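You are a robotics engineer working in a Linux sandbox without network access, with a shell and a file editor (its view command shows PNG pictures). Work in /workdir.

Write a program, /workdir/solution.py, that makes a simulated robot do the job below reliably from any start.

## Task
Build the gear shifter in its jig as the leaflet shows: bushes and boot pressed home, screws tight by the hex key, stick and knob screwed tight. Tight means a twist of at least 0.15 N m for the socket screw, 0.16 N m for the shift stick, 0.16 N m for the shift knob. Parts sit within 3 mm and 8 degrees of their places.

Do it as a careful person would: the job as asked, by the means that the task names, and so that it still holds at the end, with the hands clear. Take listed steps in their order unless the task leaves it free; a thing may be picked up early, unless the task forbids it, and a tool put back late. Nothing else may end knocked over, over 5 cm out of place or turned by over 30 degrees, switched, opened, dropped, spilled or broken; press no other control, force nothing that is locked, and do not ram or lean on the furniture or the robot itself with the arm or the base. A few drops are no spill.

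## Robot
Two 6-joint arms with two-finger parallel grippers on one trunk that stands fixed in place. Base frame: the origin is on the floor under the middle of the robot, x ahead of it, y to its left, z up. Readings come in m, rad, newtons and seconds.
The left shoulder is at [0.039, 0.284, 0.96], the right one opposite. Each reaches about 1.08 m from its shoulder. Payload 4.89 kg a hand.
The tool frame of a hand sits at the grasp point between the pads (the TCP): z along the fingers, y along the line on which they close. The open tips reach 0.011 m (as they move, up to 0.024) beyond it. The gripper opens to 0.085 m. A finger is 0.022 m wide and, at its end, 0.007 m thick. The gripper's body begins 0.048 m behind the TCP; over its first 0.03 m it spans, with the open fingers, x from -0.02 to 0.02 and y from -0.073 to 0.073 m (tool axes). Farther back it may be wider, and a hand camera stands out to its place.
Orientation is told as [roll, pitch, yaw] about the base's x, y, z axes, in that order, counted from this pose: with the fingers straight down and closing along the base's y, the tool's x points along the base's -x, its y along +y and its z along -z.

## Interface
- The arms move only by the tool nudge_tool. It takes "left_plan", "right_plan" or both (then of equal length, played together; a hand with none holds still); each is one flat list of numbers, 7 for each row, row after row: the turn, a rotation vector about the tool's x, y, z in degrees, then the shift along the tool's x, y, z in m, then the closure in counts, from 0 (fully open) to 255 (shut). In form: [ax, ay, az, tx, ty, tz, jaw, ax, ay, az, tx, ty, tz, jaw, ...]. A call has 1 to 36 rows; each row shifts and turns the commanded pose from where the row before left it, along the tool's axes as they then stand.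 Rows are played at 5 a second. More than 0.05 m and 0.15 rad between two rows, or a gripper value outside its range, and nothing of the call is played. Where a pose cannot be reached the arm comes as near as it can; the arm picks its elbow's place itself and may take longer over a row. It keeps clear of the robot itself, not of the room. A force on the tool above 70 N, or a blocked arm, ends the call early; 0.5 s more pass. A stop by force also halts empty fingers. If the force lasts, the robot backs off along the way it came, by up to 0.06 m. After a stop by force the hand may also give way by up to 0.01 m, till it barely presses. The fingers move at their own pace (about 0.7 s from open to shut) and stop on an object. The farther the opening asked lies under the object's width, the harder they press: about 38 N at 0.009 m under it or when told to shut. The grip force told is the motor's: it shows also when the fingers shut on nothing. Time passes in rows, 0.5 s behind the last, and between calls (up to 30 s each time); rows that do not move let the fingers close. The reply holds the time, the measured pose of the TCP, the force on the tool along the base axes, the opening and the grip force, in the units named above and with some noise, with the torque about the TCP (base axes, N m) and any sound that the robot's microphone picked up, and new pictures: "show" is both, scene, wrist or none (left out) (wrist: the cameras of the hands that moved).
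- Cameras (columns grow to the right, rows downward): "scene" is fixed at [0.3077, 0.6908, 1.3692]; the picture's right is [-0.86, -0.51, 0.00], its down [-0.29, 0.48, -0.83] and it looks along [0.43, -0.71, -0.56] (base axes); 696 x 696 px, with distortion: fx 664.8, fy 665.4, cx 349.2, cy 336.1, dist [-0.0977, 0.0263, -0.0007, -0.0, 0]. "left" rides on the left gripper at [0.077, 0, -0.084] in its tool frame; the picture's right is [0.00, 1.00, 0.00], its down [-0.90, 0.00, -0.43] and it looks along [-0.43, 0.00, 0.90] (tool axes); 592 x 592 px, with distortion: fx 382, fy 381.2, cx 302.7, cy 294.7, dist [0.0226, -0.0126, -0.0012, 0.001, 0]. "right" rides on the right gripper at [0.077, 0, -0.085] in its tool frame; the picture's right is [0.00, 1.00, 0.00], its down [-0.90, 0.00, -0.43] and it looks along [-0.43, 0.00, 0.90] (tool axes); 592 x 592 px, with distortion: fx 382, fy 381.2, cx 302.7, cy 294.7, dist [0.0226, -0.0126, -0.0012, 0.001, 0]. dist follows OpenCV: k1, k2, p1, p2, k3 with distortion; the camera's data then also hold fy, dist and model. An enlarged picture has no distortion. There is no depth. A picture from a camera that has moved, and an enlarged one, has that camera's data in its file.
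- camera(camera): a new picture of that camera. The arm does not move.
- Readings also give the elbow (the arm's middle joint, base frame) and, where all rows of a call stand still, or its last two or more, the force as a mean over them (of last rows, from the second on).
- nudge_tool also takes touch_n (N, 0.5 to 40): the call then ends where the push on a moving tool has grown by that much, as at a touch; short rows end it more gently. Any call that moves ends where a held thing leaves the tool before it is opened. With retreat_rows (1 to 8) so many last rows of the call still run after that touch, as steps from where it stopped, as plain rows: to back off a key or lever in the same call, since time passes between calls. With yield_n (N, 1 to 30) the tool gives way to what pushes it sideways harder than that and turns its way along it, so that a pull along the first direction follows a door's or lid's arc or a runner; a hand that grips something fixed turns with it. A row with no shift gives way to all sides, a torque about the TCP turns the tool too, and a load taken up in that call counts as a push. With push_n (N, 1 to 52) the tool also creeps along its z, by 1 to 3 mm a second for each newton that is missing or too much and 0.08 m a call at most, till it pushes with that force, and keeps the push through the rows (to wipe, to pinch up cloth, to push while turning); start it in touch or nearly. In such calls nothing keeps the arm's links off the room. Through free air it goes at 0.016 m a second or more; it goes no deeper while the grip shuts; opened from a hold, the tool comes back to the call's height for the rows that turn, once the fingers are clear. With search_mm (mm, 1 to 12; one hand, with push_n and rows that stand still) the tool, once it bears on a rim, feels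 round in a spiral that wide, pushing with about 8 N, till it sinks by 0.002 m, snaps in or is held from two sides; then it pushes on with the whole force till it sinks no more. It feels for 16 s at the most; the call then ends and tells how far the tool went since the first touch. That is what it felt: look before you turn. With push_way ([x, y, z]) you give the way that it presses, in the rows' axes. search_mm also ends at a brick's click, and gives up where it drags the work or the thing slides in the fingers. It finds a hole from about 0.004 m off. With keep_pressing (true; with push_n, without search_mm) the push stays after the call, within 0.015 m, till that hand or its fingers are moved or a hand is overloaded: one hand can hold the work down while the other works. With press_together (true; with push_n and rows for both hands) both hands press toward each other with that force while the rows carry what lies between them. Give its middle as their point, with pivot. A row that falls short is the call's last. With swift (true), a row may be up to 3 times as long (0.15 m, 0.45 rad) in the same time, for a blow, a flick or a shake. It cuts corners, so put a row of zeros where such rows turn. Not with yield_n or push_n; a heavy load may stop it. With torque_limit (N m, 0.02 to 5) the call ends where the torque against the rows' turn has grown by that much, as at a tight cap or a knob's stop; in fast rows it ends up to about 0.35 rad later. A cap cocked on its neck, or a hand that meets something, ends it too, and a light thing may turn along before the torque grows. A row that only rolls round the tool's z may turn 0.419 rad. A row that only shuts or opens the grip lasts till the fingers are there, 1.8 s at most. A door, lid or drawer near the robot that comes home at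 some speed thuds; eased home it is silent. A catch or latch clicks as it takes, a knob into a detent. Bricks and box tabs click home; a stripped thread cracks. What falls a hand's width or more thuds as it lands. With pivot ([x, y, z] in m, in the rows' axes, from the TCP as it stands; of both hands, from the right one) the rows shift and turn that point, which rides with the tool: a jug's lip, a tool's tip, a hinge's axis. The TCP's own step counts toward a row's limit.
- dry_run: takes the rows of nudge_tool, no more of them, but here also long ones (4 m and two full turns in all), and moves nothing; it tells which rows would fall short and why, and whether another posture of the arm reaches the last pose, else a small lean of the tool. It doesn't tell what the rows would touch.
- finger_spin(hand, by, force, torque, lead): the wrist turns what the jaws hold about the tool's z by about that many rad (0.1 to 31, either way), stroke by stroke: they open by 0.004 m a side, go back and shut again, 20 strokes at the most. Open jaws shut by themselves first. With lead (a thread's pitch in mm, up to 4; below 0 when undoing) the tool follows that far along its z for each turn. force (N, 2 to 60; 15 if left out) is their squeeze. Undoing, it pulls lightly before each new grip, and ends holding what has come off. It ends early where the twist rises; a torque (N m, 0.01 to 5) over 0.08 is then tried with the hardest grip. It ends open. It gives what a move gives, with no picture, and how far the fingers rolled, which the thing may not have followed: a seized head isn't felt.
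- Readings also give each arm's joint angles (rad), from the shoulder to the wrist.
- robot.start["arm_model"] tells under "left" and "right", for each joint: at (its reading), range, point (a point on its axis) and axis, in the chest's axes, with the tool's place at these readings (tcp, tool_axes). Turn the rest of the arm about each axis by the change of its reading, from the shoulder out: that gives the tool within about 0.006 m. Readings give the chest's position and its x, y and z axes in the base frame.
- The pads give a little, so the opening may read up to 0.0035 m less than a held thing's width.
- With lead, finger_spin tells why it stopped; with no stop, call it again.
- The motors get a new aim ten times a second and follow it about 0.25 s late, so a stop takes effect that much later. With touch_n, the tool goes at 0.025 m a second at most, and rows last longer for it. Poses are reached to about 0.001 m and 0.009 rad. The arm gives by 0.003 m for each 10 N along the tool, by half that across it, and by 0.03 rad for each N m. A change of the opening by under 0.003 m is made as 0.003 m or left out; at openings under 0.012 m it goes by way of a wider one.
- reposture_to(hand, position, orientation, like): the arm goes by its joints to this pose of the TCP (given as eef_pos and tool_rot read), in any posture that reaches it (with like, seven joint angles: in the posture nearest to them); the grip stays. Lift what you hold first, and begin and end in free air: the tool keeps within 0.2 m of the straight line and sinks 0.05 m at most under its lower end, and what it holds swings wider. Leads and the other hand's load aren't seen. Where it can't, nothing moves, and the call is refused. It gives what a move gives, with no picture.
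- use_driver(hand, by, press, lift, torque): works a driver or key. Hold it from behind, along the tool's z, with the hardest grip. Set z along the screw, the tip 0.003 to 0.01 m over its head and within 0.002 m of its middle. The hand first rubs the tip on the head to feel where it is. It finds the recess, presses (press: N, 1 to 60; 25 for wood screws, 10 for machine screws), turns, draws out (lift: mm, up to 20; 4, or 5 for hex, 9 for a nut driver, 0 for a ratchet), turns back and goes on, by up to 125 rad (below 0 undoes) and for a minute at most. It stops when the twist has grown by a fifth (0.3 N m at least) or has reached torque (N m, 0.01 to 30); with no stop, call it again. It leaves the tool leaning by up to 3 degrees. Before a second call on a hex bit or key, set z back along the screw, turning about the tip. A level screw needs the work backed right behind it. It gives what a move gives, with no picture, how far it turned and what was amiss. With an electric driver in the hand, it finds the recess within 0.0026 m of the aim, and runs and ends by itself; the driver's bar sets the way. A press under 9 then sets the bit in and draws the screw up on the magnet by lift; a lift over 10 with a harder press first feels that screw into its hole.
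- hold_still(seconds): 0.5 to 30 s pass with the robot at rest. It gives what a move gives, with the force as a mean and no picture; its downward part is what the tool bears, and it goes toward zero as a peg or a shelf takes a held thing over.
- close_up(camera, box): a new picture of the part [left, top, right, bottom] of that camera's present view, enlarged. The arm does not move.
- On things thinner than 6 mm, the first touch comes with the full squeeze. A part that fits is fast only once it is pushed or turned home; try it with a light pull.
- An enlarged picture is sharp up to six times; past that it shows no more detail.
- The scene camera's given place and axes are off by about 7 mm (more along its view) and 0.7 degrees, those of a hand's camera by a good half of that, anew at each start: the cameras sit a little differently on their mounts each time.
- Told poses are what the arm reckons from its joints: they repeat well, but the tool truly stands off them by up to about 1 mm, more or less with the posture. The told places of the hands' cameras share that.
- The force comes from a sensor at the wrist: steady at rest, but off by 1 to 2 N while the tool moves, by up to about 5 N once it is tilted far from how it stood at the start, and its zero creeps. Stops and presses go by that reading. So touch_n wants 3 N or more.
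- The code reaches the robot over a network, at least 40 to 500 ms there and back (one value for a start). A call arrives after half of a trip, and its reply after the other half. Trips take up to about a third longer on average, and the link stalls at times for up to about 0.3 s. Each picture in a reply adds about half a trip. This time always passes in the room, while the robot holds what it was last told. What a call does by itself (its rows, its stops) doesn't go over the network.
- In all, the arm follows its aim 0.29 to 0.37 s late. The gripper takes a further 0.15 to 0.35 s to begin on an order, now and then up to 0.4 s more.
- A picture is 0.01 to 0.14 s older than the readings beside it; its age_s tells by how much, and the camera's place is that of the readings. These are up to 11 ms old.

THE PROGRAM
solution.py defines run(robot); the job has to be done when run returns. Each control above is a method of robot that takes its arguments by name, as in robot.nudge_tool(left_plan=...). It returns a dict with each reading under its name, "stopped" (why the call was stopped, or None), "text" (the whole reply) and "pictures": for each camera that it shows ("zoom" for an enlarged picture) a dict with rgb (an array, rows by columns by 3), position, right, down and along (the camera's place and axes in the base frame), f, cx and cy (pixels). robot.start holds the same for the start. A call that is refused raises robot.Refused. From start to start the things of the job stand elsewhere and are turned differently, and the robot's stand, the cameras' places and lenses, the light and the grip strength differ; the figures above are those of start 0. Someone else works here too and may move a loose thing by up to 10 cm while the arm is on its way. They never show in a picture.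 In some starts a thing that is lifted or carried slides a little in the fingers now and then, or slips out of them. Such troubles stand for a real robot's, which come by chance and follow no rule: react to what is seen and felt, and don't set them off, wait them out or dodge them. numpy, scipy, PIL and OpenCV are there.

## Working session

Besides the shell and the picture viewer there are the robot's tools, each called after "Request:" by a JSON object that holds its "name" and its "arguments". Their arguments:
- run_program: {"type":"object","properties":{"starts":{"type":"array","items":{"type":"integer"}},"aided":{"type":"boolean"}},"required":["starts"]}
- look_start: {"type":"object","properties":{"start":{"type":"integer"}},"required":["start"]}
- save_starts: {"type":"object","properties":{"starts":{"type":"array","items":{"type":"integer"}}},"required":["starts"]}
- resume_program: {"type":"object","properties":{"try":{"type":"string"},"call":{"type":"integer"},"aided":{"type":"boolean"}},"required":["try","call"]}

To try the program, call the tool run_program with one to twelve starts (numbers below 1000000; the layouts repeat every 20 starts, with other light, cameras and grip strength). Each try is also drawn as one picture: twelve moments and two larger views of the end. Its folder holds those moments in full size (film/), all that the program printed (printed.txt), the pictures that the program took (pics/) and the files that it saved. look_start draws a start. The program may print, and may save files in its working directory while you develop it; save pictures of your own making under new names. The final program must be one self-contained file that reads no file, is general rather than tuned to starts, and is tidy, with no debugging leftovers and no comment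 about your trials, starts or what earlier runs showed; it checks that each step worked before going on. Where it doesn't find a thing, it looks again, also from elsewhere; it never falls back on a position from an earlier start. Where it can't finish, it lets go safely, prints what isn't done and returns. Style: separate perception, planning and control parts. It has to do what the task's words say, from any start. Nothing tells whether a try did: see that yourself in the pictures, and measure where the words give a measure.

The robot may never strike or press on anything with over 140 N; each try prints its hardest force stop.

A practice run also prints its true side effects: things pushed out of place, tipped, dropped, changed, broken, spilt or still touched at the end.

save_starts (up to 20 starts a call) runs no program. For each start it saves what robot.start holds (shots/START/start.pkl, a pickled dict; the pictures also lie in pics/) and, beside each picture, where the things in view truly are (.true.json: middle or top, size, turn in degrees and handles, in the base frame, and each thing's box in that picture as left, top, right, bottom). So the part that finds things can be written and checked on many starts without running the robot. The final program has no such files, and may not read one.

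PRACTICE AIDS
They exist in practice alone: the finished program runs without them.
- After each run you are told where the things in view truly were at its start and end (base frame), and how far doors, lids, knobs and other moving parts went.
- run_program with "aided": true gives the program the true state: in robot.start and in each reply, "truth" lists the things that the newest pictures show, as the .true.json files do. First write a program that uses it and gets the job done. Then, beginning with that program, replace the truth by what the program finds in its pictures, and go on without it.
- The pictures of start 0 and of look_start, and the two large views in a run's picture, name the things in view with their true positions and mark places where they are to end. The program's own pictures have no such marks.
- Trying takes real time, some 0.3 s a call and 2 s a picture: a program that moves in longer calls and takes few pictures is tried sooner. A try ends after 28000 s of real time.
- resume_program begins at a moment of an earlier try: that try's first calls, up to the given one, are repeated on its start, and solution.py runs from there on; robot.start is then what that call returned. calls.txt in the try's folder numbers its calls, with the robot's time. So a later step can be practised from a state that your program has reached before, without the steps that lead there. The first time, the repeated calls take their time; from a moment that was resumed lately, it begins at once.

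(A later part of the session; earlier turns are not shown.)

```bash
cd /workdir; wc -l src/*.py; ls; ls runs | tail -15
```

```text
    96 src/10_geometry.py
   389 src/20_shapes.py
   636 src/30_perception.py
   500 src/40_planning.py
   300 src/50_control.py
   772 src/60_job.py
  2693 total
__pycache__
base.pkl
build.sh
core.py
dev.py
devlib.py
dl.py
droptest.py
dv.py
e1.py
e2.py
e3.py
ed.py
jigs.py
kl.py
lg.sh
m1.py
m2.py
m3.py
m4.py
m5.py
m6.py
meas.py
montage.py
pics
pm.py
runs
shots
showtruth.py
solution.py
src
src_bak_ctx7
src_bak_ctx8
src_old1
src_old2
start0
t1.py
t10.py
t11.py
t12.py
t13.py
t2.py
t20.py
t21.py
t22.py
t23.py
t3.py
t30.py
t31.py
t32.py
t4.py
t40.py
t41.py
t42.py
t43.py
t5.py
t6.py
t7.py
t8.py
t9.py
view
020_start34
020_start35
020_start38
021_start7
022_start10
022_start11
022_start12
022_start15
022_start18
022_start2
022_start3
022_start4
022_start5
022_start6
022_start7
```

```bash
cd /workdir; cat src/10_geometry.py src/20_shapes.py
```

```text
"""Builds the gear shifter in its jig, step by step as the leaflet shows.

The file has five parts: geometry, the shapes of the things, perception, planning, control,
and at the end the job that ties them together. Lengths are in m, except in the tables of
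shapes, which are in mm. A pose is a 4 x 4 matrix; a thing's origin is the middle of its foot.
"""
import copy
import functools
import itertools
from typing import NamedTuple

import cv2
import numpy as np
from scipy.optimize import least_squares
from scipy.spatial import ConvexHull
from scipy.spatial.transform import Rotation

cv2.setNumThreads(1)

# ======================================================================================
# Geometry
# ======================================================================================

MM = 0.001
DEG = np.pi / 180
UP = np.array([0.0, 0.0, 1.0])
FINGERS_DOWN = np.diag([-1.0, 1.0, -1.0])


class Trouble(Exception):
    """A step that could not be done."""


def make_pose(place=(0, 0, 0), axes=None):
    pose = np.eye(4)
    pose[:3, 3] = place
    if axes is not None:
        pose[:3, :3] = axes
    return pose


def turn(vector):
    return Rotation.from_rotvec(vector).as_matrix()


def turn_vector(axes):
    return Rotation.from_matrix(axes).as_rotvec()


def upright(place, yaw=0.0):
    c, s = np.cos(yaw), np.sin(yaw)
    return make_pose(place, [[c, -s, 0], [s, c, 0], [0, 0, 1]])


def inverse(pose):
    return make_pose(-pose[:3, :3].T @ pose[:3, 3], pose[:3, :3].T)


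def apply(pose, points):
    return np.asarray(points) @ pose[:3, :3].T + pose[:3, 3]


def shifted(pose, shift):
    return make_pose(pose[:3, 3] + shift, pose[:3, :3])


def turned_about(pose, point, vector):
    axes = turn(vector)
    return make_pose(point + axes @ (pose[:3, 3] - point), axes @ pose[:3, :3])


def unit(vector):
    return vector / np.maximum(np.linalg.norm(vector, axis=-1, keepdims=True), 1e-12)


def wrap(angle, period=2 * np.pi):
    return (angle + period / 2) % period - period / 2


def yaw_of(pose):
    return np.arctan2(pose[1, 0], pose[0, 0])


def tilt_of(pose):
    return np.arccos(np.clip(pose[2, 2], -1, 1))


def tool_pose(place, angles):
    """The pose for a TCP place and the robot's roll, pitch and yaw."""
    return make_pose(place, Rotation.from_euler("xyz", angles).as_matrix() @ FINGERS_DOWN)


def tool_angles(pose):
    return Rotation.from_matrix(pose[:3, :3] @ FINGERS_DOWN).as_euler("xyz")


# ======================================================================================
# The shapes of the things
# ======================================================================================


class Solid:
    """A convex piece of a thing: it hides what lies behind it and stands in the hand's way."""

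    def __init__(self, corners):
        self.corners = np.asarray(corners, float) * MM
        self.planes = np.unique(ConvexHull(self.corners).equations.round(7), axis=0)
        self.middle = (self.corners.min(0) + self.corners.max(0)) / 2
        self.radius = np.linalg.norm(self.corners - self.middle, axis=1).max()

    def hides(self, points, eye, growth):
        sight = eye - points
        along = np.clip(((self.middle - points) * sight).sum(1) / (sight * sight).sum(1), 0, 1)
        near = np.linalg.norm(points + along[:, None] * sight - self.middle, axis=1) < self.radius + growth
        if near.any():
            gap = growth - points[near] @ self.planes[:, :3].T - self.planes[:, 3]
            rate = sight[near] @ self.planes[:, :3].T
            crossing = gap / np.where(np.abs(rate) < 1e-12, 1e-12, rate)
            enters = np.where(rate <= -1e-12, crossing, 0).max(1)
            leaves = np.where(rate > -1e-12, crossing, 1).min(1)
            near[near] = enters < leaves
        return near


def ring_points(radius, z, count, x=0.0, y=0.0):
    angle = (np.arange(count) + 0.5) * 2 * np.pi / count
    return np.stack([x + radius * np.cos(angle), y + radius * np.sin(angle), np.full(count, float(z))], 1)


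def box_corners(xs, ys, zs):
    return np.array([(x, y, z) for x in xs for y in ys for z in zs], float)


class Shape:
    """The edges that a camera sees of a thing, and the solids that it fills. Built in mm."""

    SPACING = 1.6

    def __init__(self, paint, period=0, tilts=()):
        """period: the turn in degrees after which it looks the same again; 0 for a round thing.

        tilts: the turns in degrees about its x axis at which it comes to rest when it falls over.
        """
        self.paint, self.period, self.tilts = paint, period * DEG, tilts
        self.solids, self.cones, self.pebbles = [], [], []
        self.bare = 0    # so many of the first solids don't have the paint
        self.edges = np.zeros((0, 7))

    def add_edges(self, points, tangents, sunk):
        """Each row: a point, its edge's direction, and how deep it lies in a hole."""
        rows = np.column_stack([points * MM, tangents, np.full(len(points), sunk * MM)])
        self.edges = np.vstack([self.edges, rows])
        return self

    def circle(self, radius, z, x=0.0, y=0.0, sunk=0.0):
        count = int(np.clip(2 * np.pi * radius / self.SPACING, 14, 44))
        return self.add_edges(ring_points(radius, z, count, x, y), np.cross(UP, ring_points(1, 0, count)), sunk)

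    def line(self, start, end, sunk=0.0):
        start, way = np.array(start, float), np.subtract(end, start)
        count = int(np.clip(np.linalg.norm(way) / self.SPACING, 6, 20))
        share = (np.arange(count)[:, None] + 0.5) / count
        return self.add_edges(start + share * way, np.tile(unit(way), (count, 1)), sunk)

    def rectangle(self, half_x, half_y, z, corner, x=0.0, y=0.0, sunk=0.0):
        for side in (-1, 1):
            self.line((x - half_x + corner, y + side * half_y, z), (x + half_x - corner, y + side * half_y, z), sunk)
            self.line((x + side * half_x, y - half_y + corner, z), (x + side * half_x, y + half_y - corner, z), sunk)
        return self

    def hexagon(self, flats, z, sunk=0.0):
        corners = ring_points(flats / np.sqrt(3), z, 6)
        for start, end in zip(corners, np.roll(corners, 1, axis=0)):
            self.line(start, end, sunk)
        return self

    def hex_bar(self, flats, length):
        corners = ring_points(flats / np.sqrt(3), 0, 6)
        self.solids.append(Solid(np.vstack([corners, corners + length * UP])))
        self.bare += 1
        for corner in corners:
            self.line(corner + UP, corner + 25 * UP).line(corner + 25 * UP, corner + length * UP)
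        return self.hexagon(flats, 0)

    def hole(self, radius, z, x=0.0, y=0.0, chamfer=1.0):
        self.circle(radius + chamfer, z, x, y)
        return self.circle(radius, z - chamfer, x, y, sunk=chamfer) if chamfer else self

    def slab(self, half_x, half_y, low, high, corner, x=0.0, y=0.0, chamfer=0.0, foot=True):
        arcs = ring_points(corner, 0, 12)
        plan = arcs + np.sign(arcs) * [half_x - corner, half_y - corner, 0] + [x, y, 0]
        self.solids.append(Solid(np.vstack([plan + low * UP, plan + high * UP])))
        self.rectangle(half_x, half_y, high - chamfer, corner, x, y)
        if chamfer:
            self.rectangle(half_x - chamfer, half_y - chamfer, high, corner, x, y)
        return self.rectangle(half_x, half_y, low, corner, x, y) if foot else self

    def lathe(self, *profile, foot=True):
        """A round body from its outline of (radius, height), going up."""
        for radius, z in profile[0 if foot else 1:]:
            self.circle(radius, z)
        for (r0, z0), (r1, z1) in zip(profile, profile[1:]):
            if z1 - z0 > 2:
                self.cones.append(np.array([r0, z0, r1, z1]) * MM)
            if z1 > z0:
                self.solids.append(Solid(np.vstack([ring_points(r0, z0, 16), ring_points(r1, z1, 16)])))
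        return self

    def pebble(self, radius, z, core=(0, 0, 0)):
        """A ball, or with a core a box with rounded edges."""
        self.pebbles.append((radius * MM, z * MM * UP, np.array(core) * MM))
        skin = np.vstack([ring_points(np.cos(a), np.sin(a), 12) for a in np.linspace(-1.3, 1.3, 6)])
        self.solids.append(Solid(skin * radius + np.sign(skin) * core + z * UP))
        return self

    def six_holes(self, z, screw_radius, chamfer=1.0):
        for x, y in PIN_PLACES:
            self.hole(4.2, z, x, y, chamfer)
        for x, y in SCREW_PLACES:
            self.hole(screw_radius, z, x, y, chamfer)
        return self

    def corners(self):
        return np.vstack([solid.corners for solid in self.solids])

    def middle(self):
        return (self.corners.min(0) + self.corners.max(0)) / 2

    def blot(self):
        """The middle and the width of the part that has the paint."""
        corners = np.vstack([solid.corners for solid in self.solids[self.bare:]])
        return (corners.min(0) + corners.max(0)) / 2, np.sort(np.ptp(corners, axis=0))[1:].prod() ** 0.5

    def body(self):
        """Points all along its sides."""
        ends = [np.split(solid.corners, 2) for solid in self.solids]
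        points = np.vstack([np.linspace(low, high, int(np.abs(high - low).max() / (7 * MM)) + 2).reshape(-1, 3) for low, high in ends])
        return np.unique(points.round(5), axis=0)

    def height(self):
        return self.corners[:, 2].max()

    def spread(self):
        return np.linalg.norm((self.corners - self.middle)[:, :2], axis=1).max()

    def holds(self, points, growth):
        """Whether any of the points lies in it, when it is grown by so much."""
        return any((points @ solid.planes[:, :3].T + solid.planes[:, 3]).max(1).min() < growth for solid in self.solids)

    def resting(self, axes):
        """The pose with these axes in which it touches a plane, with its middle over the origin."""
        foot = -axes @ self.middle
        foot[2] = -(self.corners @ axes.T)[:, 2].min()
        return make_pose(foot, axes)

    @property
    def lying_tilt(self):
        """The tilt in degrees at which it lies on its side, or None."""
        return next((tilt for tilt in self.tilts if tilt < 180), None)

    @property
    def rests(self):
        """The poses in which it can rest on a plane; the first is upright."""
        return [self.resting(turn([tilt * DEG, 0, 0])) for tilt in (0, *self.tilts)]

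    def outline(self, eye):
        """The fixed edges and the silhouettes as they are from the eye, in the thing's axes."""
        rows = [self.edges]
        for r0, z0, r1, z1 in self.cones:
            cosine = (r0 + (eye[2] - z0) * (r1 - r0) / (z1 - z0)) / max(np.hypot(eye[0], eye[1]), 1e-9)
            share = np.linspace(0.1, 0.9, int(np.clip((z1 - z0) / (self.SPACING * MM), 3, 20)))[:, None]
            for side in (-1, 1) if abs(cosine) < 1 else ():
                angle = np.arctan2(eye[1], eye[0]) + side * np.arccos(cosine)
                out = np.array([np.cos(angle), np.sin(angle), 0])
                way = out * (r1 - r0) + UP * (z1 - z0)
                rows.append(np.hstack([out * r0 + UP * z0 + share * way, 0 * share + unit(way), 0 * share]))
        for radius, middle, core in self.pebbles:
            sight = unit(eye - middle)
            across = unit(np.cross(sight, [1, 0.01, 0.02]))
            out = ring_points(1, 0, 40)[:, :2] @ [across, np.cross(sight, across)]
            centres = middle + np.sign(out) * core
            sights = eye - centres
            sine = radius / np.linalg.norm(sights, axis=1, keepdims=True)
            sights = unit(sights)
            out = unit(out - sights * (out * sights).sum(1, keepdims=True))
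            rim = centres + radius * (out * np.sqrt(1 - sine ** 2) + sights * sine)
            rows.append(np.hstack([rim, np.cross(out, sights), 0 * sine]))
            share = np.linspace(0.05, 0.95, 20)[:, None]
            for start, way in zip(rim, np.roll(rim, -1, axis=0) - rim):
                if np.linalg.norm(way) > 20 * MM:
                    rows.append(np.hstack([start + share * way, 0 * share + unit(way), 0 * share]))
        return np.vstack(rows)


PIN_PLACES = ((-32, 0), (32, 0))
SCREW_PLACES = ((-32, -17), (32, 17), (-32, 17), (32, -17))
BUSH_PLACES = ((-66, 0), (66, 0))
BENCH_HEIGHT = 0.74
JIG_HEIGHT = 41.5 * MM    # from the bench to the top of the base, which is the jig's origin
KEY_HANDLE_HEIGHT = 132 * MM

# What stands in the holder, and where its foot is in the holder's axes.
HOLDER_STOCK = (
    ("pin", (-137.5, 4, -30)), ("pin", (-102.5, 4, -30)), ("bush", (-127.5, -48, -11)), ("bush", (-77.5, -48, -11)),
    ("screw", (-52.5, 0, -30)), ("screw", (-17.5, 0, -30)), ("screw", (17.5, 0, -30)), ("screw", (52.5, 0, -30)),
    ("ring", (12.5, -48, 8)), ("stick", (-72.5, 60, 0)), ("knob", (-12.5, 58, 0)), ("key", (45.5, 60, -30)),
)
HOLDER_BORES = {"pin": 4.3, "screw": 4.3, "key": 3.9}


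def jig_shape():
    shape = Shape("steel blue", 180).slab(122, 66, -42, -34, 8, foot=False)
    shape.solids += [Solid(box_corners((-55, 55), (-50, 50), (-34, -26))),
                     Solid(box_corners((-96, 96), (-22, 22), (-34, -26)))]
    shape.slab(85, 40, -34, -22, 14, chamfer=1, foot=False).slab(42, 28, -22, 0, 7, chamfer=0.8, foot=False)
    shape.six_holes(0, 4.1).hole(18.2, 0).rectangle(6.35, 3.85, -5, 0.5, sunk=5)
    for x, y in BUSH_PLACES:
        shape.hole(9.1, -22, x, y)
    for x, y, z in box_corners((-110, 110), (-54, 54), (-28.5,)):
        shape.circle(2, z, x, y)
    return shape


def lever_shape():
    return tang_shape().pebble(13, 30).lathe((7, 41), (7, 88.2), (6.3, 89), (4.8, 89), (4.8, 99.2), (3, 101), foot=False)


def tang_shape():
    shape = Shape("metal", 180, tilts=(96,)).slab(6, 3.5, 0, 19, 0.3)
    for x, y, _ in box_corners((-6, 6), (-3.5, 3.5), (0,)):
        shape.line((x, y, 1), (x, y, 18))
    return shape


def holder_shape():
    shape = Shape("wood", 360).slab(120, 82, -34, 0, 8, x=-42.5, y=6).rectangle(6.5, 4, 0, 0.5, x=-130.5, y=60)
    for kind, (x, y, _) in HOLDER_STOCK:
        if kind in HOLDER_BORES:
            shape.circle(HOLDER_BORES[kind], 0, x, y)
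    return shape


def leaflet_shape():
    """A sheet that slants back from its foot, which is its y axis."""
    shape = Shape("white", 360)
    shape.solids.append(Solid([(x, y, z) for y in (-212, 212) for x, z in ((-4, 0), (146, 262), (170, 0))]))
    return shape


SHAPES = {
    "jig": jig_shape(),
    "holder": holder_shape(),
    "pin": Shape("metal", tilts=(90,)).lathe((3, 0), (4, 1.3), (4, 44.7), (3, 46)),
    "bush": Shape("yellow", tilts=(90, 180)).lathe((8, 0), (9, 1.5), (9, 11), (13, 11), (13, 20.2), (12.2, 21))
                                            .circle(4, 0).circle(4, 21),
    "cup": Shape("white", tilts=(90, 180)).lathe((18, 0), (18, 15)).circle(7.4, 0).circle(13.85, 15),
    "lever": lever_shape(),
    "tang": tang_shape(),
    "cap": Shape("blue", tilts=(90, 180)).lathe((18, 0), (18, 14.2), (17.2, 15)).circle(13.85, 0).circle(7.5, 15),
    "ring": Shape("brass").lathe((17, 0), (17, 5.3), (16.3, 6)).hole(7.5, 6, chamfer=0.7),
    "collar": Shape("red", 180, tilts=(90,)).slab(42, 28, 0, 31, 7, chamfer=0.8).six_holes(31, 4.4).hole(18.5, 31),
    "plate": Shape("metal", 180, tilts=(180,)).slab(42, 28, 0, 8, 7, chamfer=0.8).six_holes(8, 4.4).six_holes(0, 4.4, 0)
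                                              .lathe((15, 8), (15, 12.8), (13.8, 14)).circle(7.5, 0).circle(10, 14),
    "screw": Shape("black", tilts=(86,)).lathe((3, 0), (3.9, 1), (3.9, 45), (6.5, 45), (6.5, 52.4), (5.9, 53)),
    "boot": Shape("black", tilts=(124, 180)).circle(15, 0).circle(7.6, 25)
            .lathe((21, 0), (21, 9), (17, 12.5), (18.5, 15), (12.5, 17.5), (14.5, 21), (10.5, 25)),
    "stick": Shape("black", tilts=(94,)).lathe((13, 0), (13, 20), (9, 28), (9, 72), (4.8, 72), (4.8, 83), (4, 84)),
    "knob": Shape("white", tilts=(90,)).pebble(24, 22),
    "key": Shape("orange", 180, tilts=(88,)).hex_bar(6, 121).pebble(7, 132, core=(35, 2, 4)),
    "bore": Shape("black").lathe((3.9, 0), (3.9, 30)),
    "leaflet": leaflet_shape(),
    "wall": Shape("white").slab(100, 700, 0, 220, 1, x=100),
    "clutter": Shape("white").slab(350, 650, 0, 103, 1),
}

LOOSE_KINDS = ("collar", "cap", "cup", "boot", "plate", "lever")


class Thing:
    """A thing at a pose. What stands in it or on it (its riders) moves with it."""

    def __init__(self, kind, pose):
        self.kind, self.shape = kind, SHAPES[kind]
        self.local, self.carrier, self.riders = pose, None, []

    @property
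    def pose(self):
        return self.local if self.carrier is None else self.carrier.pose @ self.local

    @pose.setter
    def pose(self, pose):
        self.local = pose if self.carrier is None else inverse(self.carrier.pose) @ pose

    @property
    def middle(self):
        return apply(self.pose, self.shape.middle)

    @property
    def top(self):
        return apply(self.pose, self.shape.height * UP)

    @property
    def fallen(self):
        return tilt_of(self.pose) > 25 * DEG

    def ride_on(self, carrier):
        pose = self.pose
        if self.carrier is not None:
            self.carrier.riders.remove(self)
        self.carrier = carrier
        if carrier is not None:
            carrier.riders.append(self)
        self.pose = pose

    def family(self):
        return [self] + self.riders


def stocked_holder(pose):
    holder = Thing("holder", pose)
    for kind, place in HOLDER_STOCK:
        Thing(kind, pose @ upright(np.array(place) * MM)).ride_on(holder)
    return holder


# The gripper, in its tool frame.
CAMERA_MOUNT = make_pose((0.077, 0, -0.0843), turn([0, -25.45 * DEG, 0]) @ turn([0, 0, 90 * DEG]))
FULL_OPENING = 85.1 * MM
PAD_HALF_WIDTH = 11 * MM


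def fingertip(opening):
    """How far the fingertips reach beyond the TCP; they swing forward as they close."""
    return np.sqrt(57.5 ** 2 - (opening / MM / 2 - 5.6) ** 2) * MM - 33 * MM


@functools.lru_cache(maxsize=64)
def gripper_blocks(opening_mm):
    """The gripper as blocks of eight corners each, in mm; the first four are the fingers."""
    inner, tip = opening_mm / 2, fingertip(opening_mm * MM) / MM

    def prism(half_x, *plan):
        return np.array([(x, y, z) for x in (-half_x, half_x) for y, z in plan], float)

    elbow = -72 - opening_mm / 4
    fingers = [prism(11, (inner, tip - 38), (inner, tip), (inner + 7.5, tip - 38), (inner + 7.5, tip)),
               prism(11, (inner + 7, tip - 40), (inner + 7, tip - 7), (inner + 14.5, tip - 40), (inner + 14.5, tip - 7))]
    links = [prism(14, (inner + 2, tip - 56), (inner + 2, tip - 38), (inner + 33, tip - 62), (inner + 33, tip - 47)),
             prism(13, (52, elbow - 6), (inner + 18, tip - 52), (72, elbow - 4), (inner + 33, tip - 50)),
             prism(20, (7, -86), (inner + 2, tip - 44), (20, -90), (inner + 18, tip - 50))]
    body = [prism(17, (-42, -90), (-20, -49), (42, -90), (20, -49)),
            box_corners((-36, 36), (-36, 36), (-200, -96)), box_corners((-58, 58), (-58, 58), (-290, -195)),
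            box_corners((-56, -30), (-18, 18), (-128, -82)), box_corners((62, 100), (-16, 16), (-122, -82))]
    return [block * (1, side, 1) for block in fingers + links for side in (-1, 1)] + body


@functools.lru_cache(maxsize=64)
def gripper_solids(opening_mm):
    """The parts of the gripper that its own camera may have in view."""
    return [Solid(block) for block in gripper_blocks(opening_mm)[:11]]


@functools.lru_cache(maxsize=64)
def gripper_skin(opening_mm):
    """Points all over the gripper, the closer together the nearer they are to the tips."""
    points = []
    for number, block in enumerate(gripper_blocks(opening_mm)):
        spacing = 5 if number < 4 else 10 if block[:, 2].max() > -90 else 30
        grid = block.reshape(2, 2, 2, 3)
        skin = np.ones((1, 1, 1), bool)
        for axis in range(3):
            count = int(np.linalg.norm(np.diff(grid, axis=axis), axis=-1).max() / spacing) + 2
            share = np.linspace(0, 1, count).reshape([-1 if a == axis else 1 for a in range(4)])
            grid = np.take(grid, [0], axis) * (1 - share) + np.take(grid, [1], axis) * share
            skin = skin & (share[..., 0] > 0) & (share[..., 0] < 1)
        points.append(grid[~skin])
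    return np.vstack(points) * MM
```

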